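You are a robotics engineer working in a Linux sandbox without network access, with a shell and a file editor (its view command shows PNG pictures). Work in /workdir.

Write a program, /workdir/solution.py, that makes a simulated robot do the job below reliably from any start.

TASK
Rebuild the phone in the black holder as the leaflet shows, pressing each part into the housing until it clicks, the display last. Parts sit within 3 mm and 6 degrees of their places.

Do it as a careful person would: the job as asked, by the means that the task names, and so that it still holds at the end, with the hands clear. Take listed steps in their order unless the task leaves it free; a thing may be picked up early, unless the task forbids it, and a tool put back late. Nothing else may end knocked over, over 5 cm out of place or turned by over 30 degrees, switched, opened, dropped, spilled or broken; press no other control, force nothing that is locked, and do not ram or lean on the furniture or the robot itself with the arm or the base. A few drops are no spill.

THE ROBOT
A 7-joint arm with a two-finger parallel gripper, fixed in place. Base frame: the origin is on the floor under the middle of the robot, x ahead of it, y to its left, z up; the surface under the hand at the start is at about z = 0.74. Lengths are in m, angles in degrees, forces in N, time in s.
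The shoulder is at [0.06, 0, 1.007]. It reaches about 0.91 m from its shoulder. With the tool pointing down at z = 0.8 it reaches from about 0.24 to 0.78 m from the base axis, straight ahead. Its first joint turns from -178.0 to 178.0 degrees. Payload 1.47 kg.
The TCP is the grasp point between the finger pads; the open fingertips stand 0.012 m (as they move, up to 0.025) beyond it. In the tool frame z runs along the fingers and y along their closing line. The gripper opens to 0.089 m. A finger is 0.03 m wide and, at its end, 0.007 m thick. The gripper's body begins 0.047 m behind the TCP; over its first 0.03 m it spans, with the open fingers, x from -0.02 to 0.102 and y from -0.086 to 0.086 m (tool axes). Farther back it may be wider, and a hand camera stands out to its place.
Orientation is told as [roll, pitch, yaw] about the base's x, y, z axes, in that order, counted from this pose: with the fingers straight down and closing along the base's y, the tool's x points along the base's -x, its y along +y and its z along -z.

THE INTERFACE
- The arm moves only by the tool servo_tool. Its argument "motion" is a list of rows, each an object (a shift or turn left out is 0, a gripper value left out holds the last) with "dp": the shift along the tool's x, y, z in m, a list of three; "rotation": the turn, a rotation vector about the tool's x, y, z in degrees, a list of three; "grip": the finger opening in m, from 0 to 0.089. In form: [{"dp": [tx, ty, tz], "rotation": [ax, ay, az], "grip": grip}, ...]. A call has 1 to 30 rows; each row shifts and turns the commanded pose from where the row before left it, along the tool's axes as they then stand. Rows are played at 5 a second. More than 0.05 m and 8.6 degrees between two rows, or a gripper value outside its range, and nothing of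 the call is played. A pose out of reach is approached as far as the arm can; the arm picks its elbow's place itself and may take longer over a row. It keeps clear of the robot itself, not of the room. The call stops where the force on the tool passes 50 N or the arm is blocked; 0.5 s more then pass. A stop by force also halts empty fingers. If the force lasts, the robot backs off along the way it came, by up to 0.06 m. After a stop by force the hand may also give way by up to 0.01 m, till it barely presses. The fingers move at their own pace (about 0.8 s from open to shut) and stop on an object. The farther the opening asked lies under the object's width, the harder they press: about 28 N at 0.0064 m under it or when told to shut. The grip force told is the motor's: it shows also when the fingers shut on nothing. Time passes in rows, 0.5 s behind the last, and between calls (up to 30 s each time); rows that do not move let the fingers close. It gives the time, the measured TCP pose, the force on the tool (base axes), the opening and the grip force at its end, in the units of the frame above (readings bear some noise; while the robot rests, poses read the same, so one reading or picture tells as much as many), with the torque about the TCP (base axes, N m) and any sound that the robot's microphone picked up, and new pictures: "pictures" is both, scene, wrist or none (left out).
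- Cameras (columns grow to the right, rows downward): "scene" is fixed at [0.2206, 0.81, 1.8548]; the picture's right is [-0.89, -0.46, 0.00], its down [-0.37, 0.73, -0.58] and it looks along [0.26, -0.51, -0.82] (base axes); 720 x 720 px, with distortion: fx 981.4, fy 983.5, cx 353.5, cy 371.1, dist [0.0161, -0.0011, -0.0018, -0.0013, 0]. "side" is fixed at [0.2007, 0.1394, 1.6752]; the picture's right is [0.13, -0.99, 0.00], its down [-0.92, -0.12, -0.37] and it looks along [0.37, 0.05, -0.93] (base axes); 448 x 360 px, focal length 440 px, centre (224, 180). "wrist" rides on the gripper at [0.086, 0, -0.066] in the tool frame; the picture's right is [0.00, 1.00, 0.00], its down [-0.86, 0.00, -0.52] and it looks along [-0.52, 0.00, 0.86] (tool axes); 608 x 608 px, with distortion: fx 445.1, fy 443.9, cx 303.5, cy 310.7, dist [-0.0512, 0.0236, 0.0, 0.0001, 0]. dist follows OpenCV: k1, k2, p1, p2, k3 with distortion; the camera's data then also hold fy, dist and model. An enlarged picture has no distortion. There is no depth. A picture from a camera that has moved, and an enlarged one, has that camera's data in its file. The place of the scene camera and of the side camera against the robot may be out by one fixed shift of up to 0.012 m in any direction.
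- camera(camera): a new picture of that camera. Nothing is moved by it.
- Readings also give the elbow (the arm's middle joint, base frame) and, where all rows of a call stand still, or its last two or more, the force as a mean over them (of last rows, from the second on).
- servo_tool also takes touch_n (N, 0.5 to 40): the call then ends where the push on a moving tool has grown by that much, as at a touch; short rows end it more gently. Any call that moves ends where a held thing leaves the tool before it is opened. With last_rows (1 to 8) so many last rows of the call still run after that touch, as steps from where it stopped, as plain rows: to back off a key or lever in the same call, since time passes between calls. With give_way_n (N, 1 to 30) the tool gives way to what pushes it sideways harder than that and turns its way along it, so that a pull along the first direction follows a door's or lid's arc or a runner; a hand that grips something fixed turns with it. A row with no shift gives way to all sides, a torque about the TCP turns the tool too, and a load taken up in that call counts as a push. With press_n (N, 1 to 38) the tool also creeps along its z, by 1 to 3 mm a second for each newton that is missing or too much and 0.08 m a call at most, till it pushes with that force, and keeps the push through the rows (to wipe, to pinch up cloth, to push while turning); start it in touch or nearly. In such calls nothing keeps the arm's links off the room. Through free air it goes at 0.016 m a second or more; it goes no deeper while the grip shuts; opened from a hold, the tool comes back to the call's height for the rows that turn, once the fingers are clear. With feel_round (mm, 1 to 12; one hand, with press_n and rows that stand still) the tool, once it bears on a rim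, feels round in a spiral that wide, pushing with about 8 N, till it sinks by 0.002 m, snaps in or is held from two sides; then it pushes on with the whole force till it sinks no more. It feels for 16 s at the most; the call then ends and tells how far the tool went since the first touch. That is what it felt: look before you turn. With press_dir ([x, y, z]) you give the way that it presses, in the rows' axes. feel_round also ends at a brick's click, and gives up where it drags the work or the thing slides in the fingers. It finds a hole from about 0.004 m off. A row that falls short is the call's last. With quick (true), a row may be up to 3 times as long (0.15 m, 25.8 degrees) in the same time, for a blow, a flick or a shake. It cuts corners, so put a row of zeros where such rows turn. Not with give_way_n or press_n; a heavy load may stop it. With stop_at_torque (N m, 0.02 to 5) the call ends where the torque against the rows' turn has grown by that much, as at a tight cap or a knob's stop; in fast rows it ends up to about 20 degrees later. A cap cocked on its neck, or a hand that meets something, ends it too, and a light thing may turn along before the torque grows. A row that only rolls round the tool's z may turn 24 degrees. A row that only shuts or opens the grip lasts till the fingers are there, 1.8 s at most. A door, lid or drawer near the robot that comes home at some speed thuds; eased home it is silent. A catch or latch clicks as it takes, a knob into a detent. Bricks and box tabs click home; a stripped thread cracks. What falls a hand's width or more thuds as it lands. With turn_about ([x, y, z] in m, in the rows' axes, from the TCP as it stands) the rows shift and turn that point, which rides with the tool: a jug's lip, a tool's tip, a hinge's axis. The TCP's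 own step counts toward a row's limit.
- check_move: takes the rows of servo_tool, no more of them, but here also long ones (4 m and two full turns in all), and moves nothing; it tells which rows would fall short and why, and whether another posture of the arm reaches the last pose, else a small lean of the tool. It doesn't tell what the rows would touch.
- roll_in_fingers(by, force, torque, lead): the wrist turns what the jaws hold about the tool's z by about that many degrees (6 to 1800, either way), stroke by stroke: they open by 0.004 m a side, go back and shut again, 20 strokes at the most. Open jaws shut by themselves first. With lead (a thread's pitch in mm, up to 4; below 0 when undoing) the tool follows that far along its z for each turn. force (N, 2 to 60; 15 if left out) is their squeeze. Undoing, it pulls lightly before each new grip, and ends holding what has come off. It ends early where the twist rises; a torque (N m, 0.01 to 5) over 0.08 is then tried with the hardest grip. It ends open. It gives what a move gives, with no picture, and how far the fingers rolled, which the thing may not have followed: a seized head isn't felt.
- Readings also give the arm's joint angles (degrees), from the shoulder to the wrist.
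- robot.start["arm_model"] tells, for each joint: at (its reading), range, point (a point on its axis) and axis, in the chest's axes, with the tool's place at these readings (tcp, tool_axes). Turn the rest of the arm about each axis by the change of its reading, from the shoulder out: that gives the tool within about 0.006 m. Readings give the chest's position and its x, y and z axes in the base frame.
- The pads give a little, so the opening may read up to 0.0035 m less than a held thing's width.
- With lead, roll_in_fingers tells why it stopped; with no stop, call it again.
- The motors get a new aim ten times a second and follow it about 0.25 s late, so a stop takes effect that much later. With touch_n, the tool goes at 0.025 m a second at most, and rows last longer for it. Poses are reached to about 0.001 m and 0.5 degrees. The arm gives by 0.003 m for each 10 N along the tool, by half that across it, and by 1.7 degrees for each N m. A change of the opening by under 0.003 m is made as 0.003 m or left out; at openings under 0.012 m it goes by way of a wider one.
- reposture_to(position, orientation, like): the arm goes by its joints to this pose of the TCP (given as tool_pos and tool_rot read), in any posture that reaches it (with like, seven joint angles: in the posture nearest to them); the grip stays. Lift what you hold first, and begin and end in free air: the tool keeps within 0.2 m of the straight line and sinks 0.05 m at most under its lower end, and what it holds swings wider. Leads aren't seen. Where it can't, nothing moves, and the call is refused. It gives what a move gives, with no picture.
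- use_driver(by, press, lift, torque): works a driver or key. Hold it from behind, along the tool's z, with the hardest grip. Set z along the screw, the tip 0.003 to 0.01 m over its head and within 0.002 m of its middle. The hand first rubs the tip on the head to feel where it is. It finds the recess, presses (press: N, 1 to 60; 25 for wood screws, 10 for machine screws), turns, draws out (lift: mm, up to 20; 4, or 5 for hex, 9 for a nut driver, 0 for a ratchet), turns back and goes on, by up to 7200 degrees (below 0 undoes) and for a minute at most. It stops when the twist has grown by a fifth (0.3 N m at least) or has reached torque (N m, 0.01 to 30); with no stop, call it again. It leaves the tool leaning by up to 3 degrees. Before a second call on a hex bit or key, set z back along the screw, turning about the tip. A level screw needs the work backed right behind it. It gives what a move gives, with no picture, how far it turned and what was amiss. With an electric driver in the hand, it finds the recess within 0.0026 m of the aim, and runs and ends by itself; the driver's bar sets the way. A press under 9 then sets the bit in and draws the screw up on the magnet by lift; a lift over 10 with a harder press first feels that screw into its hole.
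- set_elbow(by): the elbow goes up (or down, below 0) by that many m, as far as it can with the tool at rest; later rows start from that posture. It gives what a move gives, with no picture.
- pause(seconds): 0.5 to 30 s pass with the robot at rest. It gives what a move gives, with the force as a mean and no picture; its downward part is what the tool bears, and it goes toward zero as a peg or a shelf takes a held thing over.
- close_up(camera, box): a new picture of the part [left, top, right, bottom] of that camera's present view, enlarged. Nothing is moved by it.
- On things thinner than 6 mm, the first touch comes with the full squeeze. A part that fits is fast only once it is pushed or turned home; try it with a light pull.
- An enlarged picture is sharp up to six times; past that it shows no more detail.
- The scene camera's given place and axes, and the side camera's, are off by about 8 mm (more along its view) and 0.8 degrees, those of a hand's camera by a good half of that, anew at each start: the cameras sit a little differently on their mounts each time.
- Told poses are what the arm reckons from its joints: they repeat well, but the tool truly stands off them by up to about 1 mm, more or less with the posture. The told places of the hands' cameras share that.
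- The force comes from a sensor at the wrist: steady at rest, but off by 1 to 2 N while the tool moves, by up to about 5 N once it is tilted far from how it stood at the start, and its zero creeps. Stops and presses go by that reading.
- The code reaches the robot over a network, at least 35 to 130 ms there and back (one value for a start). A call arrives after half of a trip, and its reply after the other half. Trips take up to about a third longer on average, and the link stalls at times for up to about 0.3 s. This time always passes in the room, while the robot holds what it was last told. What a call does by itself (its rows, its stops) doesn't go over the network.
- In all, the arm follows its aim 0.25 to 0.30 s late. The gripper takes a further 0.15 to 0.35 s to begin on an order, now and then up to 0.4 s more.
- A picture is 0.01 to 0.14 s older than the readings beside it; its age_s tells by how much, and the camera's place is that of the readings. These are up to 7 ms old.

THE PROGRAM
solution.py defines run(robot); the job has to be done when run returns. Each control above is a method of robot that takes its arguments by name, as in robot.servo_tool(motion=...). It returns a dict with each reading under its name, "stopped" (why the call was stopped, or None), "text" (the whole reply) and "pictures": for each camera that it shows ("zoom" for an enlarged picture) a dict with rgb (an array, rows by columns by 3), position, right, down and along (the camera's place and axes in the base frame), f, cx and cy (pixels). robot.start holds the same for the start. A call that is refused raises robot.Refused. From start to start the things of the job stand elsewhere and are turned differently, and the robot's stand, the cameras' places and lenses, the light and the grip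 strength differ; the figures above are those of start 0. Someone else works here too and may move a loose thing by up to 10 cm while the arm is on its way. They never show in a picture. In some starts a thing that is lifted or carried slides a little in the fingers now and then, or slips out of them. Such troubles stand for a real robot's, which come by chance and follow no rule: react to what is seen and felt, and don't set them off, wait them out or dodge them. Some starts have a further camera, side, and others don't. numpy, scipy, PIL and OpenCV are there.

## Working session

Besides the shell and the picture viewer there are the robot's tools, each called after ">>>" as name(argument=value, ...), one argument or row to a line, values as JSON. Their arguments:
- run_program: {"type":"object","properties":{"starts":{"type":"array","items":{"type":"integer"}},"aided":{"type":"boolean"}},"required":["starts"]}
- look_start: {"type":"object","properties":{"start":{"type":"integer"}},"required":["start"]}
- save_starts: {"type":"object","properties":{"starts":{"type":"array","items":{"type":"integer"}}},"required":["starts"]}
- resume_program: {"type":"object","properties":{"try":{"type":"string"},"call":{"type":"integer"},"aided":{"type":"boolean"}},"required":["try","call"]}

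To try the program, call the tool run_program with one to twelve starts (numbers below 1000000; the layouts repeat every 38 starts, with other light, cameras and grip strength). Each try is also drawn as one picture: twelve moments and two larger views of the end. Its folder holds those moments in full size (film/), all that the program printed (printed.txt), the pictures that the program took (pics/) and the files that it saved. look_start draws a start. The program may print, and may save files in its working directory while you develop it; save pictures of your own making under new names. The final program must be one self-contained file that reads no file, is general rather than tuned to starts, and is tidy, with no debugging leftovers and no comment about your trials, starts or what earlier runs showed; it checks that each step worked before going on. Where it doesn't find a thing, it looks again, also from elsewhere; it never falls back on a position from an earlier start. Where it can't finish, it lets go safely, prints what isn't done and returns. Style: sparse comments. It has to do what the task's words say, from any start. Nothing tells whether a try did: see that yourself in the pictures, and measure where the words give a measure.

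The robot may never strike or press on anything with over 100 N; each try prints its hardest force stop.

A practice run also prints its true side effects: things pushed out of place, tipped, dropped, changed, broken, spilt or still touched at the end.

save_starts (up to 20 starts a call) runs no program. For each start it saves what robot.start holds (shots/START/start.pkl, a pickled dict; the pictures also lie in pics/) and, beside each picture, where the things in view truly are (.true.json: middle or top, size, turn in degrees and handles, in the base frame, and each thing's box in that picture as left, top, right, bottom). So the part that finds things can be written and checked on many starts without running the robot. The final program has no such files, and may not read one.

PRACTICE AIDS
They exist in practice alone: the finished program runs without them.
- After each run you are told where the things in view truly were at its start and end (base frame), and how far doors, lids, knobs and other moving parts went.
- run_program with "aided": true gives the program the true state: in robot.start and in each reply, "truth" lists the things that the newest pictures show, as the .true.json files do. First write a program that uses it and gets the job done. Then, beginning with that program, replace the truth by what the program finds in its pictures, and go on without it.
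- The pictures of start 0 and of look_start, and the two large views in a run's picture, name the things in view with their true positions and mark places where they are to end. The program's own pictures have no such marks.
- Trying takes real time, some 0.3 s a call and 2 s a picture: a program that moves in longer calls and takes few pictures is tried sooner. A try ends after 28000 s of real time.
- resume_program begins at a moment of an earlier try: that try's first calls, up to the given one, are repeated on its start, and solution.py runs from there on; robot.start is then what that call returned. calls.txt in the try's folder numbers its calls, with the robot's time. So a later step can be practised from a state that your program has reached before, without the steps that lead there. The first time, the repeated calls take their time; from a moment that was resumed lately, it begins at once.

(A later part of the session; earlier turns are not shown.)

```bash
cd /workdir && cat src/e_bench.py
```

```text
# ---------------------------------------------------------------- the bench

# Something that stands on the table: the pose of its top and its size.
Block = namedtuple("Block", "pose w h")
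PLATE_HEIGHT, POST_HEIGHT, TRAY_HEIGHT, PEDESTAL_HEIGHT, TRAVEL_HEIGHT = 14, 20.6, 4, 12, 42
PLATE_TINT = (0.9, 1.0, 1.1)
HOLDER_SHAPE = [(0, 0, PLATE_HEIGHT, HOLDER.w, HOLDER.h), *[(0, y, POST_HEIGHT, 22, 6) for y in (-67, 67)],
                *[(x, y, POST_HEIGHT, 6, 19) for x in (-33, 33) for y in (-30.5, 30.5)]]
HOUSING_SHAPE = [(0, 0, 3.1, 60, 128), *[(x, 0, 5.2, 1.7, 128) for x in (-29.15, 29.15)],
                 *[(0, y, 5.2, 60, 1.7) for y in (-63.15, 63.15)]]


def level(pose):
    return lying(*pose[:3, 3], yaw_of(pose))


def block_of(part, pose):
    return Block(lying(*pose[:2, 3], part.corners(pose)[:, 2].max(), yaw_of(pose)), part.w, part.h)


def block_round(points, z):
    (x, y), (w, h), yaw = cv2.minAreaRect(np.float32(points[:, :2]))
    return Block(lying(x, y, z, yaw), w, h)


def corners_of(block):
    return apply(block.pose, lattice([-block.w / 2, block.w / 2], [-block.h / 2, block.h / 2], [0]))


def beyond(block, points):
    return outside_by(apply(inv(block.pose), points), 0, 0, block.w, block.h, 0)


def blobs(mask, thinnest, least):
    """The connected areas of a mask, the largest first."""
    mask = cv2.morphologyEx(np.uint8(mask), cv2.MORPH_OPEN, np.ones((thinnest, thinnest), np.uint8))
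    labels = cv2.connectedComponents(mask)[1]
    sizes = np.bincount(labels.ravel())
    return [labels == k for k in np.argsort(-sizes) if k and sizes[k] > least]


def blue_areas(view, plane, size, scale):
    rgb, clear, points = from_above(view, plane, size, size, scale)
    blue = (likeness(rgb)["blue"] > 0.7) & clear & (rgb[..., 2] > 85) & (norm(points[..., :2] - SHOULDER[:2]) < 920)
    return [points[area] for area in blobs(blue, int(10 * scale), 4000 * scale ** 2)]


class Bench:
    """What the robot has seen of the table, and the safe ways over it."""

    def __init__(self, robot, hand):
        self.robot, self.hand = robot, hand
        self.lens = View(robot.start["pictures"]["wrist"])
        self.camera = inv(hand.pose) @ self.lens.told
        self.mount, self.gain = np.eye(4), np.ones(3)
        self.table, self.doubt = 740.0, 4.0
        self.holder = self.phone = self.overview = self.hint = None
        self.unknown = np.zeros((600, 600))
        self.trays, self.pedestals, self.unnamed, self.tried, self.fitted, self.places = [], [], [], [], [], {}

    # ------------------------------------------------------------ getting about

    def blocks(self, without=None):
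        blocks = self.trays + self.pedestals + self.unnamed
        blocks += [block_of(part, pose) for part, pose in self.places.items() if part is not without]
        if self.phone is not None:
            for part in self.fitted:
                seat = self.seat(part)
                blocks.append(block_of(part, seat))
                blocks += [Block(seat @ shift(m.x, m.y, m.z), m.w, m.h) for m in part.marks if m.z > part.thick + 1]
        for pose, shape in ((self.holder, HOLDER_SHAPE), (self.phone, HOUSING_SHAPE)):
            blocks += [Block(pose @ shift(x, y, z), w, h) for x, y, z, w, h in shape if pose is not None]
        return blocks

    def ground(self, points, without=None):
        return np.max([np.where(beyond(block, points) < 0.5, block.pose[2, 3], self.table)
                       for block in self.blocks(without)], 0)

    def floor(self, part, pose, which=max):
        """The height of what is known to be under the middle of a part."""
        return which(self.ground(apply(pose, lattice([-2, 2], [-2, 2], [0])), part))

    def could_lie(self, part, pose):
        """Whether a part that seems to be at this pose is neither sunk in nor afloat."""
        doubt = 4 + norm(pose[:3, 3] - self.lens.pose[:3, 3]) / 100
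        highest = max(self.floor(part, pose), self.table + PEDESTAL_HEIGHT) + 4
        return part.big or self.floor(part, pose, min) - doubt < pose[2, 3] < highest + doubt

    def relief(self, pose, without, reach=80):
        """A quick way to tell how far points near this pose would sink into the ground."""
        corner, steps = pose[:3, 3] - reach, range(2 * reach + 1)
        heights = self.ground(corner + lattice(steps, steps, [0]), without).reshape(len(steps), -1)

        def sink(points):
            rows, columns = np.clip(np.rint(points - corner).astype(int), 0, 2 * reach).T[:2]
            return (heights[rows, columns] - points[:, 2]).max()

        return sink

    def seat(self, part):
        phone = self.holder @ shift(z=PLATE_HEIGHT) if self.phone is None else self.phone
        return phone @ shift(*SEATS.get(part, ()))

    def at_seat(self, part, within):
        return not part.overturned and norm(self.places[part][:2, 3] - self.seat(part)[:2, 3]) < within

    def clear_patch(self, radius):
        options = []
        for spot in apply(self.holder, lattice(range(-160, 161, 20), range(-260, -79, 20), [0])):
            rgb, clear, points = from_above(self.overview, shift(*spot), 2 * radius, 2 * radius, 0.3)
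            near = norm(points - spot) < radius
            cost = rgb[near].std(0).mean() + 30 * (1 - clear[near].mean())
            cost += 20 * (self.ground(points[near]).max() - self.table)
            cost += 0.1 * norm(spot - self.holder[:3, 3]) + 0.1 * max(420 - norm(spot[:2] - SHOULDER[:2]), 0)
            options.append((cost, tuple(spot)))
        return min(options)[1]

    def chart(self):
        """Maps how far each point lies beyond the holder and the trays, where tall things may stand."""
        known = np.zeros((600, 600), np.uint8)
        for block in self.trays + [block_of(HOLDER, self.holder)]:
            wedge = np.r_[corners_of(block), [SHOULDER]][:, :2]
            cv2.fillConvexPoly(known, cv2.convexHull(np.int32(wedge / 4 + 300)), 1)
        known = cv2.morphologyEx(known, cv2.MORPH_CLOSE, cv2.getStructuringElement(cv2.MORPH_ELLIPSE, (45, 45)))
        self.unknown = 4 * cv2.distanceTransform(1 - known, cv2.DIST_L2, 5)

    def remoteness(self, points):
        columns, rows = np.int32(points[..., :2] / 4 + 300).T
        return self.unknown[rows, columns]

    def overhang(self, pose, opening):
        """How much higher the gripper's body would have to be to clear a leaning leaflet wherever it stood."""
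        half = 48 + opening / 2
        body = apply(pose, [*lattice([-25, 25], [-half, half], [-47]), (108, -50, -47), (108, 50, -47), (-50, 0, -250)])
        return max((self.table + np.minimum(2 * self.remoteness(body), 290) - body[:, 2]).max(), 0.0)

    def drawn_back(self, pose, opening):
        for _ in range(30):
            if self.overhang(pose, opening):
                way = apply(self.holder, [0, -120, 0])[:2] - pose[:2, 3]
                pose = shift(*way * 12 / max(norm(way), 12)) @ pose
        return pose

    def go(self, goal, grip=None, load=None):
        """Travels over the parts, slowly and low with a load (its corners), by feel beyond the known area."""
        hand = self.hand
        opening = max(hand.opening, grip or 0)
        if load is None:
            hand.untangle()
            step, height, load = 40, self.table + TRAVEL_HEIGHT, [(0, 0, tip_length(20))]
        else:
            step, height = 25, max(block.pose[2, 3] for block in self.blocks()) + 7

        def raised(pose):
            low = min(lowest(pose, hand.opening), apply(pose, load)[:, 2].min())
            return shift(z=max(height + min(self.overhang(pose, opening), 30) - low, 0)) @ pose

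        ends = [raised(hand.aim), raised(goal)]
        inner = [self.drawn_back(pose, opening) for pose in ends]
        stops = [hand.aim, ends[0], inner[0]]
        stops += [raised(self.drawn_back(pose, opening)) for pose in hand.line(inner[1], step - 1, inner[0])]
        legs = [hand.line(b, step, a) for a, b in zip(stops, stops[1:])]
        done = gap(hand.aim, ends[0])[0] < 0.1 or hand.play(legs[0])
        done = done and hand.play(sum(legs[1:], []), grip)
        hand.raise_elbow()
        if done and inner[1] is not ends[1]:
            done = hand.play(hand.line(ends[1], 5) + hand.line(goal, 5, ends[1]), touch_n=6)
        if not (done and hand.settle(goal, 1.5, 1.5)):
            raise Trouble("the hand did not get where it was going")

    # ------------------------------------------------------------ looking

    def look(self, points):
        """A picture from the hand, enlarged to these points, with the fingers masked."""
        hand = self.hand
        self.lens.pose = hand.pose @ self.camera @ self.mount
        size = len(self.lens.rgb)
        uv = np.clip(self.lens.project(points), 0, size)
        side = int(np.clip(np.ptp(uv, axis=0).max(), size / 6 + 1, size))
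        left, top = np.clip((uv.min(0) + uv.max(0) - side) / 2, 0, size - side).astype(int).tolist()
        reply = self.robot.close_up(camera="wrist", box=[left, top, left + side, top + side])
        view = View(reply["pictures"]["zoom"], self.mount, self.gain)
        tip, half, doubt = tip_length(hand.opening), hand.opening / 2, self.doubt
        finger = [lattice([-16 - doubt, 16 + doubt], [half - doubt, half + 10 + doubt], [tip - 40, tip + doubt]),
                  lattice([-14, 20 + doubt], [half, half + 20 + doubt], [tip - 80, tip - 20]),
                  lattice([-14, 22 + doubt], [half, half + 45], [tip - 80, tip - 45])]
        for box, side in itertools.product(finger, (-1, 1)):
            view.hide(apply(hand.pose, box * [1, side, 1]))
        log_view(view, reply)  #DEV
        return view

    def aim_camera(self, point, distance, twist, lean):
        """Goes where the hand camera has the point at this distance, a little above the picture's middle."""
        bearing = azimuth(point)
        pose = from_polar(bearing, 0, 0, twist, *apply(turn(z=bearing), [0, -lean, 0]))
        pose = shift(*point - apply(pose @ self.camera, [0, -0.1 * distance, distance])) @ pose
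        while strain(pose) > 10 and to_polar(pose)[1] > 400:
            pose = from_polar(*to_polar(pose) - 10 * np.eye(7)[1])
        self.go(self.drawn_back(pose, 89), grip=89)

    def overlook(self, point, height=450):
        """Looks straight down on the point."""
        radius = np.clip(norm(point[:2] - SHOULDER[:2]), 430, 800)
        self.aim_camera(apply(lying(*SHOULDER[:2], self.table, azimuth(point)), [radius, 0, 0]), height, 0, 28)

    def look_round(self, point, radius):
        square = lattice([-radius, 0, radius], [-radius, 0, radius], [0])
        return self.look(apply(lying(*point[:2], self.table, azimuth(point)), square))

    def sight(self, part, guess, radius, freedom=None, least=0.35):
        """The pose of the part if a new picture shows it within radius of the guess, else None."""
        freedom = freedom or (FREE if part.big else RAISED)
        part = assembly(self.fitted) if part is HOUSING else part
        view = self.look(part.corners(guess, radius + 3))
        log_case("sight", (part.name, part.w, part.thick, len(part.marks)), guess, radius, freedom)  #DEV
        may_lean = freedom in (FREE, TIPPED) or self.ground(part.corners(guess, 4), part).max() > self.table
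        found = [examine(view, part, guess, freedom, may_lean)]
        if found[0].quality < (0.7 if part.big else 0.87) and radius > 4:
            others = [hit.pose for hit in candidates(view, part, level(guess), radius, 2)]
            if part.big:
                others.append(found[0].pose @ turn(z=180))
            found += [examine(view, part, pose, freedom, may_lean) for pose in others]
        log("sight", part, [(round(float(f.quality), 2), to_vector(inv(guess) @ f.pose)) for f in found])  #DEV
        found = [f for f in found if f.quality > least and abs(f.pose[2, 3] - guess[2, 3]) < 30]
        return max(found, key=lambda f: f.quality).pose if found else None

    def from_afar(self, part):
        return assembly(self.fitted) if part is HOUSING else SELFIE_IN_LIGHT if part is SELFIE else part

    def scan(self, point, radius, parts, within=None):
        """Searches round the point for the parts that are missing, and checks each find in an enlarged picture."""
        view = self.look_round(point, radius)
        if within:
            view.clear &= view.covered(corners_of(within))
            for part, pose in self.places.items():
                view.hide(part.corners(pose, 3))
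        for part, pose in self.finds(view, point, radius, parts, 0.5):
            self.places[part] = pose
            view.hide(part.corners(pose, 3))
        return view

    def finds(self, view, point, radius, parts, least):
        plane = lying(*point[:2], self.table + PEDESTAL_HEIGHT - 2, yaw_of(self.holder))
        log_case("scan", [p.name for p in parts], plane, radius)  #DEV
        hits = [(*hit, part) for part in parts if part not in self.places
                for hit in candidates(view, self.from_afar(part), plane, radius, 2 if part.big else 6)]
        for score, guess, part in sorted(hits, key=lambda hit: -hit[0]):
            look = self.from_afar(part)
            if part not in self.places and score > least:
                floor = self.floor(part, guess)
                if floor > guess[2, 3] or floor == self.table and not part.big:
                    guess = view.at_height(guess, floor)
                pose = self.sight(look, guess, 5, least=0.72 if look.overturned else 0.6)
                if pose is None or part.overturned and self.is_known(view, part, pose):
                    continue
                if self.could_lie(part, pose):
                    yield part, pose

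    def is_known(self, view, face, pose):
        """Whether a plain face that seems to be at this pose is only a known patch of its colour."""
        things = {HOLDER: self.holder, **self.places, **{part: self.seat(part) for part in self.fitted}}.items()
        patches = [Block(at @ shift(m.x, m.y, m.z), m.w, m.h)
                   for part, at in things for m in part.marks if m.colour == face.colour]
        patches += [block_of(part, at) for part, at in things if part.colour == face.colour]
        patches += [Block(self.holder @ shift(x, y, z), w + 4, h + 4) for x, y, z, w, h in HOLDER_SHAPE]
        top = pose @ shift(z=face.thick)
        return any(beyond(patch, view.at_height(top, patch.pose[2, 3])[:3, 3]) < 0
                   for patch in patches if patch.h < 2 * face.radius + 15)

    def is_on_table(self, face, pose, spot):
        """Tells a stray part from its picture on the leaflet by a look from another side, and returns over the spot."""
        if self.remoteness(pose[:3, 3]) < 25:
            return True
        self.aim_camera(pose[:3, 3], 400, 0, 48)
        seen = self.sight(self.from_afar(face), pose, 4, least=0.55)
        self.overlook(spot)
        return seen is not None

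    def is_upright(self, part, pose):
        """Whether a part whose outline was found at this pose shows its marks after all."""
        look = self.from_afar(part)
        return any(self.sight(look, pose @ turn(z=yaw), 4, FREE, 0.6) is not None for yaw in (0, 180))

    def lose(self, part):
        self.hint = self.places.pop(part)[:3, 3]

    def locate(self, part):
        """Returns the part, or its wrong face if it has turned over. A missing one is sought all over the bench."""
        faces = WRONG_FACES[part]
        for face in [part, *faces]:
            if face in self.places:
                return face
        first = [tray.pose[:3, 3] for tray in self.trays] if self.hint is None else [self.hint]
        around = apply(self.holder, lattice([-400, -200, 0, 200, 400], [-200, 0, 200], [0]))
        for spot in first + sorted(around, key=lambda spot: norm(spot - [*first, self.holder[:3, 3]][0])):
            self.overlook(spot)
            radius = 280 if part.big else 150
            view = self.look_round(spot, radius)
            finds = [self.finds(view, spot, radius, [face], 0.7 if face.overturned else 0.25)
                     for face in [part, *faces]]
            for face, pose in itertools.chain(*finds):
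                # A plain face is easily mistaken, so each find is tried only twice.
                fresh = face is part or sum(norm(pose[:2, 3] - point) < 4 for point in self.tried) < 2
                if fresh and self.is_on_table(face, pose, spot):
                    if face in faces[:1] and self.is_upright(part, pose):
                        face = part
                    self.places[face] = pose
                    self.tried.append(pose[:2, 3])
                    self.unnamed = [block for block in self.unnamed if beyond(block, pose[:3, 3]) > face.radius]
                    log("found", face, face.thick, to_vector(pose))  #DEV
                    return face
        self.tried = []
        raise Lost(f"the {part} is nowhere to be seen")

    # ------------------------------------------------------------ the first survey

    def find_holder(self):
        areas = blue_areas(View(self.robot.start["pictures"]["scene"]), shift(300, 0, self.table), 1800, 0.4)
        spots = [np.concatenate(areas).mean(0)] if areas else []
        spots += [apply(lying(*SHOULDER[:2], 0, bearing), [560, 0, 0]) for bearing in (0, 35, -35, -70, 70, -105, 105)]
        for spot in spots:
            self.hand.face(azimuth(spot))
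            self.overlook(spot + apply(turn(z=azimuth(spot)), [40, 0, 0]), 480)
            self.overview = self.look_round(spot, 500)
            for hit in candidates(self.overview, HOLDER, lying(*spot[:2], self.table, 0), 280, 2):
                self.holder = self.sight(HOLDER, hit.pose, 10)
                if self.holder is not None:
                    return
        raise Trouble("the holder is nowhere to be seen")

    def calibrate(self):
        """Finds the hand camera's mounting and colour cast from views of the holder and a touch of its plate."""
        hand, shots, casts, touches = self.hand, [], [], []

        def errors(x):
            mount, holder = from_vector(x[:6]), lying(*x[6:])
            off = [to_vector(inv(holder) @ told @ mount @ seen) / np.repeat([0.4, 0.2], 3) for told, seen in shots]
            height = [((shots[k][0] @ mount @ shots[k][1])[2, 3] + PLATE_HEIGHT - z) / 0.05 for k, z in touches]
            return np.r_[np.ravel(off), height, x[:6] / np.repeat([6, 0.7], 3)]

        def shoot():
            view = self.look(HOLDER.corners(self.holder, 15))
            guesses = [search(view, HOLDER, level(self.holder), 25, [-3, 0, 3], 0.6)[0].pose, self.holder]
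            best = max((examine(view, HOLDER, guess, FREE) for guess in guesses), key=lambda f: f.quality)
            if best.quality > 0.6:
                shots.append((view.told, inv(view.pose) @ best.pose))
                rgb, clear, _ = from_above(view, best.pose @ shift(z=PLATE_HEIGHT), 90, 130, 0.5)
                casts.append((np.median(rgb[clear], 0) + 1) / self.gain / PLATE_TINT)
            log("shot", best.quality, to_vector(best.pose))  #DEV
            return best.quality > 0.6

        def solve():
            first = np.r_[to_vector(self.mount), self.holder[:3, 3], yaw_of(self.holder)]
            x = least_squares(errors, first, loss="soft_l1").x
            self.mount, self.holder = from_vector(x[:6]), lying(*x[6:])
            self.gain = np.mean(casts) / np.mean(casts, 0)
            log("gain", self.gain)  #DEV
            log("mount", x, errors(x)[:-6])  #DEV

        stances = (0, 25, 260), (-95, 0, 230), (95, 0, 230), (60, 0, 260), (-60, 0, 260), (0, 10, 300)
        for twist, lean, distance in stances:
            if len(shots) < 3:
                self.aim_camera(self.holder[:3, 3], distance, twist, lean)
                if shoot():
                    solve()
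        self.table = self.holder[2, 3]
        self.scan(self.holder[:3, 3], 110, [BATTERY])
        spots = [self.holder @ lying(0, y, PLATE_HEIGHT + tip_length(0), 90) @ turn(x=180) for y in (0, -20, -40, 20)]
        for pose in sorted(spots, key=lambda p: self.ground(fingertips(p, 0, 10)).max()):
            self.go(shift(z=22) @ pose, grip=0)
            hand.move(shift(z=6) @ pose, 3, touch_n=3)
            touched = hand.stopped or hand.feel_down(14)
            tip = hand.tip
            hand.rise(8)
            hand.grip(89)
            if touched and abs(tip - lowest(pose, 0)) < 4 and shoot():
                touches.append((len(shots) - 1, tip))
                break
        if len(shots) < 4 or not touches:
            raise Trouble("the hand camera could not be calibrated")
        solve()
        self.table, self.doubt = self.holder[2, 3], 0.4

    def survey_tray(self, point):
        self.overlook(point)
        view = self.scan(point, 310, [HOUSING, BOARD, BATTERY, DISPLAY])
        plane = shift(*point[:2], self.table + TRAY_HEIGHT)
        areas = blue_areas(view, plane, 560, 0.6)
        if not areas:
            return
        tray = block_round(min(areas, key=lambda area: norm(area.mean(0) - point)), plane[2, 3])
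        self.trays.append(tray)
        view = self.scan(tray.pose[:3, 3], 165, [part for part in SEATS if not part.big], tray)
        rgb, clear, points = from_above(view, tray.pose @ shift(z=10), tray.w - 16, tray.h - 16, 1)
        other = clear & (likeness(rgb)["blue"] < 0.2)
        self.unnamed += [block_round(points[area], self.table + PEDESTAL_HEIGHT + 3) for area in blobs(other, 3, 30)]
        log("tray", to_vector(tray.pose), tray[1:], [(to_vector(b.pose), b[1:]) for b in self.unnamed])  #DEV

    def survey(self):
        self.find_holder()
        self.calibrate()
        self.overview.pose = self.overview.told @ self.mount
        for area in blue_areas(self.overview, self.holder @ shift(z=TRAY_HEIGHT), 900, 0.5)[:2]:
            self.survey_tray(area.mean(0))
        if HOUSING in self.places:
            # The battery's pedestal stands beside the housing; when bare it is blue on blue.
            self.pedestals.append(Block(level(self.places[HOUSING]) @ shift(-84.5, 8), 31, 80))
        self.chart()
        log("places", {part: to_vector(pose) for part, pose in self.places.items()})  #DEV
```

```bash
cd /workdir && cat src/b_parts.py; cat build.py devlog.py; cat x6.py inject.py
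```

```text
# ---------------------------------------------------------------- the parts

COLOURS = {
    "black": (30, 30, 32), "grey": (95, 95, 105), "silver": (160, 160, 162), "gold": (190, 150, 35),
    "orange": (175, 85, 15), "green": (15, 85, 40), "navy": (25, 55, 135), "red": (190, 35, 30),
    "lens": (35, 45, 95),
}
# Hue, its spread and the least saturation.
HUES = {"gold": (48, 12, 0.5), "orange": (27, 11, 0.5), "green": (145, 20, 0.55), "navy": (230, 11, 0.45),
        "red": (2, 12, 0.5), "blue": (203, 11, 0.36), "lens": (230, 14, 0.36)}

# A rounded rectangle on a part's top at height z; a pocket also has the height of its rim.
Mark = namedtuple("Mark", "colour x y w h r z rim", defaults=(None,))


def outline(x, y, w, h, r, step):
    """Points and outward normals along a rounded rectangle."""
    points, normals = [], []
    for k in range(4):
        n = np.array([np.cos(k * np.pi / 2), np.sin(k * np.pi / 2)]).round()
        t = np.array([-n[1], n[0]])
        out, half = abs(n) @ [w / 2, h / 2], abs(t) @ [w / 2, h / 2] - r
        count = int(round(2 * half / step))
        for s in (np.arange(count) + 0.5) / max(count, 1) * 2 - 1:
            points.append(n * out + t * half * s)
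            normals.append(n)
        count = int(round(r * np.pi / 2 / step))
        for a in (np.arange(count) + 0.5) / max(count, 1) * np.pi / 2:
            normals.append(n * np.cos(a) + t * np.sin(a))
            points.append(n * (out - r) + t * half + r * normals[-1])
    return np.array(points) + [x, y], np.array(normals)


def outside_by(points, x, y, w, h, r):
    """Signed distance of points from a rounded rectangle."""
    q = abs(points[..., :2] - [x, y]) - [w / 2 - r, h / 2 - r]
    return norm(np.maximum(q, 0)) + np.minimum(q.max(-1), 0) - r


class Part:
    """A part's look. Its frame lies in the middle of its underside, y toward the phone's camera end."""

    def __init__(self, name, size, colour, marks, period=360, use_outline=False, overturned=False):
        self.name, self.colour, self.period, self.overturned = name, colour, period, overturned
        self.w, self.h, self.thick, self.r = size
        self.marks = [Mark(*m) for m in marks]
        self.radius = np.hypot(self.w, self.h) / 2
        self.big, self.thin = self.h > 60, self.thick < 3
        self.flimsy = self.thin and not self.big
        rows = []
        for i, m in enumerate(self.marks):
            points, normals = outline(*m[1:6], min((m.w + m.h) / 14, 2.0))
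            under = [u.colour for u in self.marks[:i] if outside_by(np.array(m[1:3]), *u[1:6]) < 0]
            contrast = np.subtract(COLOURS[(under or [colour])[-1]], COLOURS[m.colour])
            contrast = contrast / norm(contrast) if norm(contrast) > 80 else np.zeros(3)
            rows += [[*p, *n, m.rim or m.z, m.z, *contrast, i] for p, n in zip(points, normals)]
        if use_outline:
            points, normals = outline(0, 0, self.w, self.h, self.r, min((self.w + self.h) / 30, 3.0))
            top = self.thick - (0.4 if self.big else 0.12)
            rows += [[*p, *n, 0.4, top, 0, 0, 0, -1] for p, n in zip(points, normals)]
        # x, y, normal, height seen from outside and from inside, colour step going out (if sure), mark number
        self.edges = np.array(rows)

    def __repr__(self):
        return self.name

    def extent(self, facing):
        """The size along and across a direction."""
        return (self.h, self.w) if facing % 180 else (self.w, self.h)

    def corners(self, pose, margin=0.0):
        x, y = self.w / 2 + margin, self.h / 2 + margin
        return apply(pose, lattice([-x, x], [-y, y], [0, self.thick]))


HOLDER = Part("holder", (103.3, 175.2, 14.4, 5.8), "black", [
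    ("gold", 0, 80, 66.2, 12.2, 0.6, 14),
    *[("silver", x, y, 7.2, 7.2, 3.6, 15.1) for x in (-44, 44) for y in (-80, 80)],
    *[("black", x, y, 2.4, 2.4, 1.2, 16) for x in (-44, 44) for y in (-80, 80)]], use_outline=True)
HOUSING = Part("housing", (60, 128, 5.2, 6), "black", [
    ("silver", 0, 0, 60, 128, 6.1, 5.2), ("black", 0, 0, 56.6, 124.6, 4.4, 5.2),
    ("silver", -11.3, 2.5, 32.66, 82.66, 0.6, 1.2, 3.1), ("silver", 17.7, 2.5, 19.66, 82.66, 0.6, 1.2, 3.1),
    ("silver", -20.5, 55, 10.66, 10.66, 0.6, 1.2, 3.1), ("silver", -1, 55, 20.66, 10.66, 0.6, 1.2, 3.1),
    ("silver", 19.5, 53.5, 14.66, 14.66, 0.6, 1.2, 3.1), ("silver", -21, -51.5, 11.6, 11.6, 5.8, 1.2, 3.1),
    ("silver", -4, -51.5, 16.66, 18.66, 0.6, 1.2, 3.1), ("silver", 17, -51.5, 20.66, 18.66, 0.6, 1.2, 3.1),
    ("black", 19.5, 53.5, 8.9, 8.9, 4.45, 1.2)])
BOARD = Part("main board", (19, 82, 2.4, 1), "green", [
    ("silver", 0, -33, 13, 11, 0.4, 2.6), ("black", 0, -14, 11, 7, 0.3, 2.5), ("black", 0, -3, 11, 11, 0.3, 2.5),
    ("black", 0, 11.5, 9, 6, 0.3, 2.5), ("black", 0, 28, 12, 5, 0.3, 2.45), ("gold", 0, 28, 10, 1.5, 0.3, 2.45),
    ("gold", 0, 19.75, 5, 4, 1.4, 4.2), ("gold", 0, 36.25, 5, 4, 1.4, 4.2)], use_outline=True)
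BATTERY = Part("battery", (32, 82, 4.6, 1.5), "black", [
    ("gold", 0, -36, 30, 8, 0.4, 4.65), ("silver", 0, 5, 13.1, 21.1, 0.4, 4.65)], use_outline=True)
SELFIE = Part("selfie camera", (10, 10, 4.6, 1), "black", [], 90, use_outline=True)
EARPIECE = Part("earpiece", (20, 10, 4.6, 1.5), "grey", [("black", 0, 0, 14, 3.5, 1.7, 4.7)], 180)
CAMERA = Part("main camera", (14, 14, 4.8, 1.5), "silver", [
    ("orange", 0, 0, 11, 11, 0.3, 4.9), ("black", 0, 0, 5, 5, 0.3, 4.9)], 90)
MOTOR = Part("vibration motor", (11, 11, 4.2, 5.5), "gold", [("black", 0, 0, 7.3, 7.3, 3.65, 4.3)], 0)
CHARGER = Part("charging module", (16, 18, 4.2, 1), "navy", [
    ("gold", 0, 5.5, 10, 2, 0.3, 4.3), ("silver", 0, -5.2, 8.4, 7.6, 0.8, 4.3)])
SPEAKER = Part("loudspeaker", (20, 18, 4.6, 1.8), "black", [("silver", 0, 0, 13, 11, 1.8, 4.7)], 180)
LINK = Part("display link", (15, 9, 2, 0.8), "orange", [("gold", 0, 0, 11, 5, 0.3, 2.1)], 180)
SHIELD = Part("shield can", (16, 26, 2.6, 1), "silver", [
    ("black", x, y, 1.2, 1.2, 0.6, 2.7) for x in (-4, 4) for y in (-9, -3, 3, 9)], 180)
BRACKET = Part("motor bracket", (32, 12, 0.8, 1.6), "silver", [
    ("silver", 0, 0, 13.4, 5.05, 0.2, 0.85),
    *[("black", x, 0, 2.2, 2.2, 1.1, 0.9) for x in (-13.5, 13.5)]], 180, use_outline=True)
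COVER = Part("link cover", (17, 23, 0.8, 1.6), "silver", [
    ("silver", 0, 0, 7.15, 9.7, 0.2, 0.85),
    *[("black", 0, y, 2.2, 2.2, 1.1, 0.9) for y in (-9, 9)]], 180, use_outline=True)
DISPLAY = Part("display", (60, 128.4, 4.6, 7), "black", [
    ("black", 0, 0.15, 54, 104, 0.4, 4.65), ("red", 24.55, 57.85, 8.05, 9.15, 0.4, 4.7),
    ("silver", 0, 56.4, 12, 1.8, 0.9, 4.7)], use_outline=True)
# The lens shows its colour only while the fingers don't shade it.
SELFIE_IN_LIGHT = Part(SELFIE.name, (10, 10, 4.6, 1), "black", [
    ("lens", 0, 0, 3.8, 3.8, 1.9, 4.9)], 90, use_outline=True)

# The leaflet's order, with each part's place in the housing.
SEATS = {
    BOARD: (17.7, 2.5, 1.2), BATTERY: (-11.3, 2.5, 1.2),
    SELFIE: (-20.5, 55, 1.2), EARPIECE: (-1, 55, 1.2), CAMERA: (19.5, 53.5, 1.2),
    MOTOR: (-21, -51.5, 1.2), CHARGER: (-4, -51.5, 1.2), SPEAKER: (17, -51.5, 1.2),
    LINK: (17.7, 30.5, 3.6), SHIELD: (17.7, -5.5, 3.6),
    BRACKET: (-11, -51.5, 5.4), COVER: (17.7, 30.5, 5.6),
    DISPLAY: (0, 0, 5.2),
}


def wrong_faces(part):
    """The plain looks of a narrow part that lies upside down or stands on an edge."""
    sizes = [(part.w, part.h, part.thick, part.r)] * (part.w < 40)
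    sizes += [(a, part.thick, b, 0.4) for a, b in {(part.w, part.h), (part.h, part.w)} if not (part.thin or part.big)]
    return [Part(f"overturned {part}", size, part.colour, [], 180 * (size[3] < size[0] / 2),
                 use_outline=True, overturned=True) for size in sizes]


WRONG_FACES = {part: wrong_faces(part) for part in [HOUSING, *SEATS]}


def assembly(parts):
    """The look of the housing with these parts in it."""
    whole = copy.copy(HOUSING)
    for part in parts:
        x, y, z = SEATS[part]
        bare = outside_by(whole.edges, x, y, part.w, part.h, part.r) > 1.2
        marks = part.edges[part.edges[:, 9] >= 0] + [x, y, 0, 0, z, z, 0, 0, 0, 0]
        whole.edges = np.r_[whole.edges[bare], marks]
        face = Mark(part.colour, 0, 0, part.w, part.h, part.r, part.thick)
        whole.marks = whole.marks + [m._replace(x=m.x + x, y=m.y + y, z=m.z + z) for m in [face, *part.marks]]
    return whole


"""build.py final | build.py [stop=NAME] [state=RUN:NAME] [exp=FILE]"""
import sys,glob,base64,zlib,pickle,re
src=''.join(open(f).read() for f in sorted(glob.glob('src/*.py')))
if sys.argv[1:]==['final']:
    out=''.join(l for l in src.splitlines(True) if '#DEV' not in l)
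else:
    o=dict(a.split('=') for a in sys.argv[1:]); st=''
    if 'state' in o:
        r,n=o['state'].split(':'); raw=open(f'runs/{r}/state_{n}.pkl','rb').read(); st=base64.b64encode(zlib.compress(raw)).decode(); print('resume call',pickle.loads(raw)['n'])
    out=src+open('devlog.py').read()+f"STOP_AT={o.get('stop','').replace('_',' ')!r}\nSTATE={st!r}\n"+(open(o['exp']).read() if 'exp' in o else '')
compile(out,'solution.py','exec'); open('solution.py','w').write(out)

# ---- development only
import pickle, base64, zlib, traceback, os
np.set_printoptions(precision=2, suppress=True, linewidth=250, legacy='1.25')
_LOG = open('log.txt', 'w', buffering=1); _CALLS = open('moves.txt', 'w', buffering=1)
_S = dict(t=0, n=0, pic=0, truth={})
def _r(a):
    if isinstance(a, (float, np.floating)): return round(float(a), 2)
    if isinstance(a, (list, tuple)): return [_r(x) for x in a]
    if isinstance(a, np.ndarray): return _r(a.tolist())
    if isinstance(a, dict): return {k: _r(v) for k, v in a.items()}
    return a
def log(*a): print(f"[{_S['t']:.0f} c{_S['n']} p{_S['pic']}]", *map(_r, a), file=_LOG)
def log_reply(h, r):
    _S['t'] = r['time_s']
    print(f"[{_S['t']} c{_S['n']}]", h.pose[:3, 3], 'tip', round(h.tip, 2), 'tw', round(twist_of(h.pose)), 'F', h.force, 'g', round(h.opening, 1), r['finger_force'], np.round(h.joints).astype(int), r.get('heard', ''), (r['stopped'] or '')[:70], file=_CALLS)
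def log_view(v, r):
    _S['pic'] += 1
    d = {k: x for k, x in v.__dict__.items() if k not in ('rgb', 'blurred', 'clear')}
    d['jpg'] = cv2.imencode('.jpg', np.uint8(v.rgb), [cv2.IMWRITE_JPEG_QUALITY, 97, cv2.IMWRITE_JPEG_SAMPLING_FACTOR, cv2.IMWRITE_JPEG_SAMPLING_FACTOR_444])[1]; d['mask'] = cv2.imencode('.png', v.clear)[1]
    d['truth'] = r.get('truth')
    pickle.dump(d, open(f"v{_S['pic']}.pkl", 'wb'))
def log_case(*a):
    if not os.path.exists(f"c{_S['pic']}.pkl"): pickle.dump(a, open(f"c{_S['pic']}.pkl", 'wb'))
class _Counting:
    def __init__(s, robot): s._r = robot; s.start = robot.start; s.Refused = robot.Refused
    def __getattr__(s, name):
        f = getattr(s._r, name)
        def call(**k):
            _S['n'] += 1
            return f(**k)
        return call
class _Stop(Exception): pass
_ALL = {p.name: p for p in [HOUSING, *SEATS]}
def checkpoint(job, name):
    b = job.bench
    st = {k: v for k, v in b.__dict__.items() if k not in ('robot', 'hand', 'lens', 'overview', 'unknown', 'places', 'fitted', 'trays', 'pedestals', 'unnamed')}
    st.update(trays=[tuple(t) for t in b.trays], blocks=[tuple(t) for t in b.pedestals], unnamed=[tuple(t) for t in b.unnamed], places={p.name: v for p, v in b.places.items() if p.name in _ALL}, fitted=[p.name for p in b.fitted],
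              lens={k: getattr(b.lens, k) for k in ('f', 'centre', 'dist')}, aim=job.hand.aim, n=_S['n'], name=name,
              overview=dict({k: getattr(b.overview, k) for k in ('f', 'centre', 'dist', 'pose')}, jpg=cv2.imencode('.jpg', np.uint8(b.overview.rgb))[1]))
    pickle.dump(st, open('state_' + name.replace(' ', '_') + '.pkl', 'wb'))
    log('=====', name)
    if name == STOP_AT: raise _Stop()
def _restore(robot):
    st = pickle.loads(zlib.decompress(base64.b64decode(STATE)))
    def view(d):
        v = View.__new__(View); v.__dict__.update(d); v.blurred = {}
        v.rgb = np.float32(cv2.imdecode(d['jpg'], 1)) if 'jpg' in d else np.zeros((608, 608, 3), np.float32); v.clear = np.ones((608, 608), np.uint8); return v
    robot.start['pictures'] = {'wrist': dict(rgb=np.zeros((608, 608, 3)), position=[0, 0, 0], right=[1, 0, 0], down=[0, 1, 0], along=[0, 0, 1], f=1, cx=0, cy=0)}
    job = Job(robot); _S['n'] = st.pop('n'); job.hand.aim = st.pop('aim'); name = st.pop('name')
    st.update(trays=[Block(*t) for t in st['trays']], pedestals=[Block(*t) for t in st.pop('blocks')], unnamed=[Block(*t) for t in st.get('unnamed', [])], places={_ALL[k]: v for k, v in st['places'].items()}, fitted=[_ALL[k] for k in st['fitted']], lens=view(st['lens']), overview=view(st['overview']))
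    job.bench.__dict__.update(st); job.bench.chart()
    return job, name
_run = run
def run(robot):
    robot = _Counting(robot)
    try:
        if not STATE: return _run(robot)
        job, name = _restore(robot)
        if 'experiment' in globals(): return experiment(job)
        if name == 'survey': job.persist(job.clear_battery); name = 'housing'
        names = list(_ALL)
        for n in names[names.index(name):]:
            checkpoint(job, n)
            if n == 'display': job.persist(job.secure_phone)
            job.persist(job.install, _ALL[n])
    except _Stop: pass
    except Exception:
        log('CRASH', traceback.format_exc()); print('CRASH',traceback.format_exc()[-150:])

def experiment(job):
    b = job.bench; job.clicks = job.hand.clicks
    job.pick(CHARGER); job.hold = turn(z=180) @ job.hold; job.lay_in()
    print('charging module end for end, clicked:', job.press(CHARGER))

# development only: drops each part once on its way to the phone
_rng = np.random.default_rng(); _done = set(); _lay, _persist = Job.lay_in, Job.persist
def _lay_in(self):
    h, b, part = self.hand, self.bench, self.held
    if part not in _done:
        _done.add(part); up = lambda p: shift(z=b.table + 28 - lowest(p, h.opening)) @ p
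        h.move(up(h.aim)); way = h.line(up(b.seat(part) @ self.hold), 25); f = _rng.uniform(0.05, 1.05)
        a, c = to_polar(h.aim), to_polar(way[-1]); h.move(from_polar(*a + (c - a) * min(f, 1)), 25)
        h.grip(self.width + 8); h.move(from_polar(*a + (c - a) * min(f + _rng.uniform(0, .3), 1)), 25); h.grip(self.width - 5)
        log('INJECT', f); self.check_hold()
    _lay(self)
def _pers(self, step, *args):
    try: _persist(self, step, *args)
    except Trouble as t:
        log('FAILED', t); _print('FAILED', args); self.let_go()
        if args[0] is HOUSING: raise
Job.lay_in, Job.persist = _lay_in, _pers
_print = print
def print(*a, **k):
    if k or 'CRASH' in str(a): _print(*a, **k)
```

View /workdir/runs/047_start66/film.png

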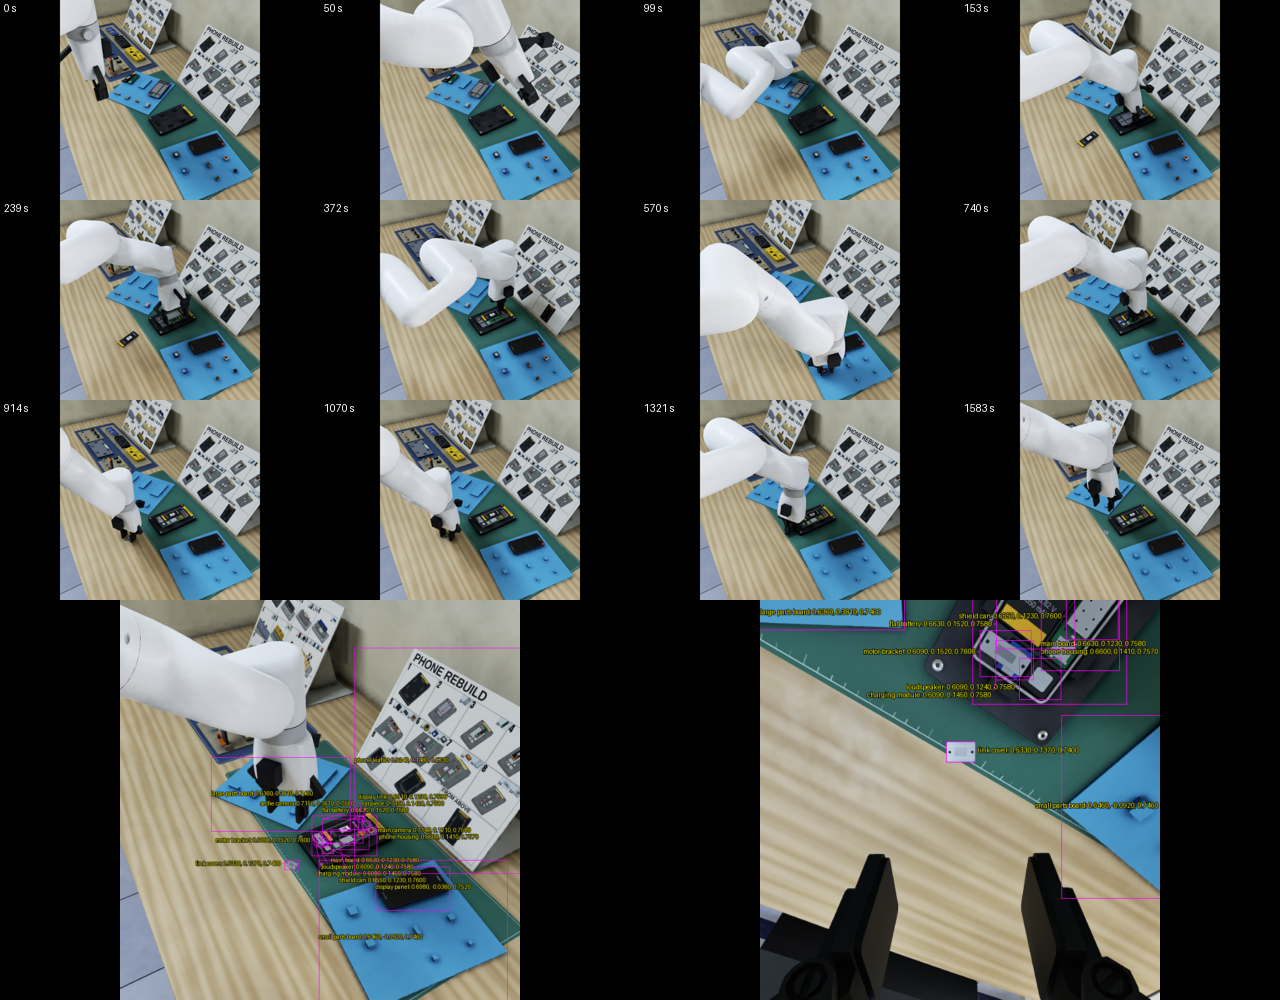

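```bash
cd /workdir && sed -n 1,8p runs/047_start66/calls.txt | cut -c1-300; echo ...; sed -n 560,640p runs/047_start66/calls.txt | cut -c1-220; ls; ls runs | tail -40
```

```text
1 3.9 s reposture_to
2 5.7 s servo_tool
3 7.0 s servo_tool
4 7.1 s close_up
5 8.1 s close_up
6 10.3 s servo_tool
7 11.6 s servo_tool
8 11.7 s close_up
...
560 791.4 s servo_tool
561 792.7 s servo_tool
562 792.8 s close_up
563 793.0 s close_up
564 794.3 s servo_tool
565 795.8 s servo_tool
566 795.9 s close_up
567 797.8 s servo_tool
568 799.3 s servo_tool
569 800.5 s servo_tool
570 801.8 s servo_tool
571 803.1 s servo_tool
572 803.2 s close_up
573 804.5 s servo_tool
574 805.8 s servo_tool
575 809.0 s servo_tool
576 810.1 s servo_tool
577 811.3 s servo_tool
578 812.5 s servo_tool
579 819.5 s servo_tool
580 820.8 s servo_tool
581 821.0 s close_up
582 822.9 s servo_tool
583 824.6 s servo_tool
584 827.4 s servo_tool
585 828.2 s servo_tool
586 829.8 s servo_tool
587 831.1 s servo_tool
588 831.2 s close_up
589 832.6 s servo_tool
590 834.8 s servo_tool
591 836.1 s servo_tool
592 837.6 s servo_tool
593 839.1 s servo_tool
594 840.7 s servo_tool
595 842.0 s servo_tool
596 843.3 s servo_tool
597 843.4 s close_up
598 844.5 s servo_tool
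599 846.8 s servo_tool
600 848.0 s servo_tool
601 849.7 s servo_tool
602 850.6 s servo_tool
603 854.9 s servo_tool
604 856.2 s servo_tool
605 856.3 s close_up
606 856.9 s close_up
607 857.3 s close_up
608 861.2 s servo_tool
609 862.5 s servo_tool
610 862.6 s close_up
611 865.2 s servo_tool
612 866.4 s servo_tool
613 866.5 s close_up
614 867.9 s servo_tool
615 870.2 s servo_tool
616 871.4 s servo_tool
617 872.9 s servo_tool
618 874.4 s servo_tool
619 875.8 s servo_tool
620 877.5 s servo_tool
621 878.8 s servo_tool
622 880.1 s servo_tool
623 880.2 s close_up
624 882.1 s servo_tool
625 885.2 s servo_tool
626 886.5 s servo_tool
627 892.0 s servo_tool
628 893.7 s servo_tool
629 894.9 s servo_tool
630 896.2 s servo_tool
631 900.5 s servo_tool
632 902.2 s servo_tool
633 902.3 s close_up
634 904.5 s servo_tool
635 905.8 s servo_tool
636 911.0 s servo_tool
637 911.9 s servo_tool
638 913.8 s servo_tool
639 915.1 s servo_tool
640 915.2 s close_up
an.py
an4.py
ba.py
base0.py
build.py
cal0.py
cal1.py
cases.pkl
dev.py
devlog.py
e.py
e1.py
ed.py
eq.py
exp.py
final_v5.py
fit0.py
fit1.py
fit2.py
fit3.py
inject.py
jt.py
k1.py
k2.py
lg.py
lib_dev.py
m.png
m2.png
mm.py
mo.py
mv.py
off.py
ov.py
p1.py
pics
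q1.py
q2.pkl
q2.py
q3.py
q4.py
q5.py
q6.py
q7.py
rect0.py
runs
shots
sm.py
solution.py
src
src_old
src_v2
src_v3
src_v4pre
src_v5
src_v5pre
st1.py
start0
t1.py
t10.py
t11.py
t12.py
t13.py
t14.py
t15.py
t16.py
t2.py
t3.pkl
t3.py
t4.py
t5.py
t6.py
t7.py
t8.py
t9.py
tr.py
truthtab.py
unused.py
v1.py
v2.py
v3.py
v4.py
v5.py
v6.py
wb.py
x1.py
x2.py
x3.py
x4.py
x5.py
x6.py
043_start5
043_start6
043_start9
044_start38
044_start40
044_start41
044_start45
044_start46
044_start51
044_start52
044_start53
044_start56
044_start58
044_start63
044_start75
045_start38
046_start39
046_start42
046_start43
046_start44
046_start47
046_start48
046_start49
046_start50
046_start54
046_start55
046_start57
046_start59
047_start60
047_start61
047_start62
047_start64
047_start65
047_start66
047_start67
047_start68
047_start69
047_start70
047_start71
047_start73
```

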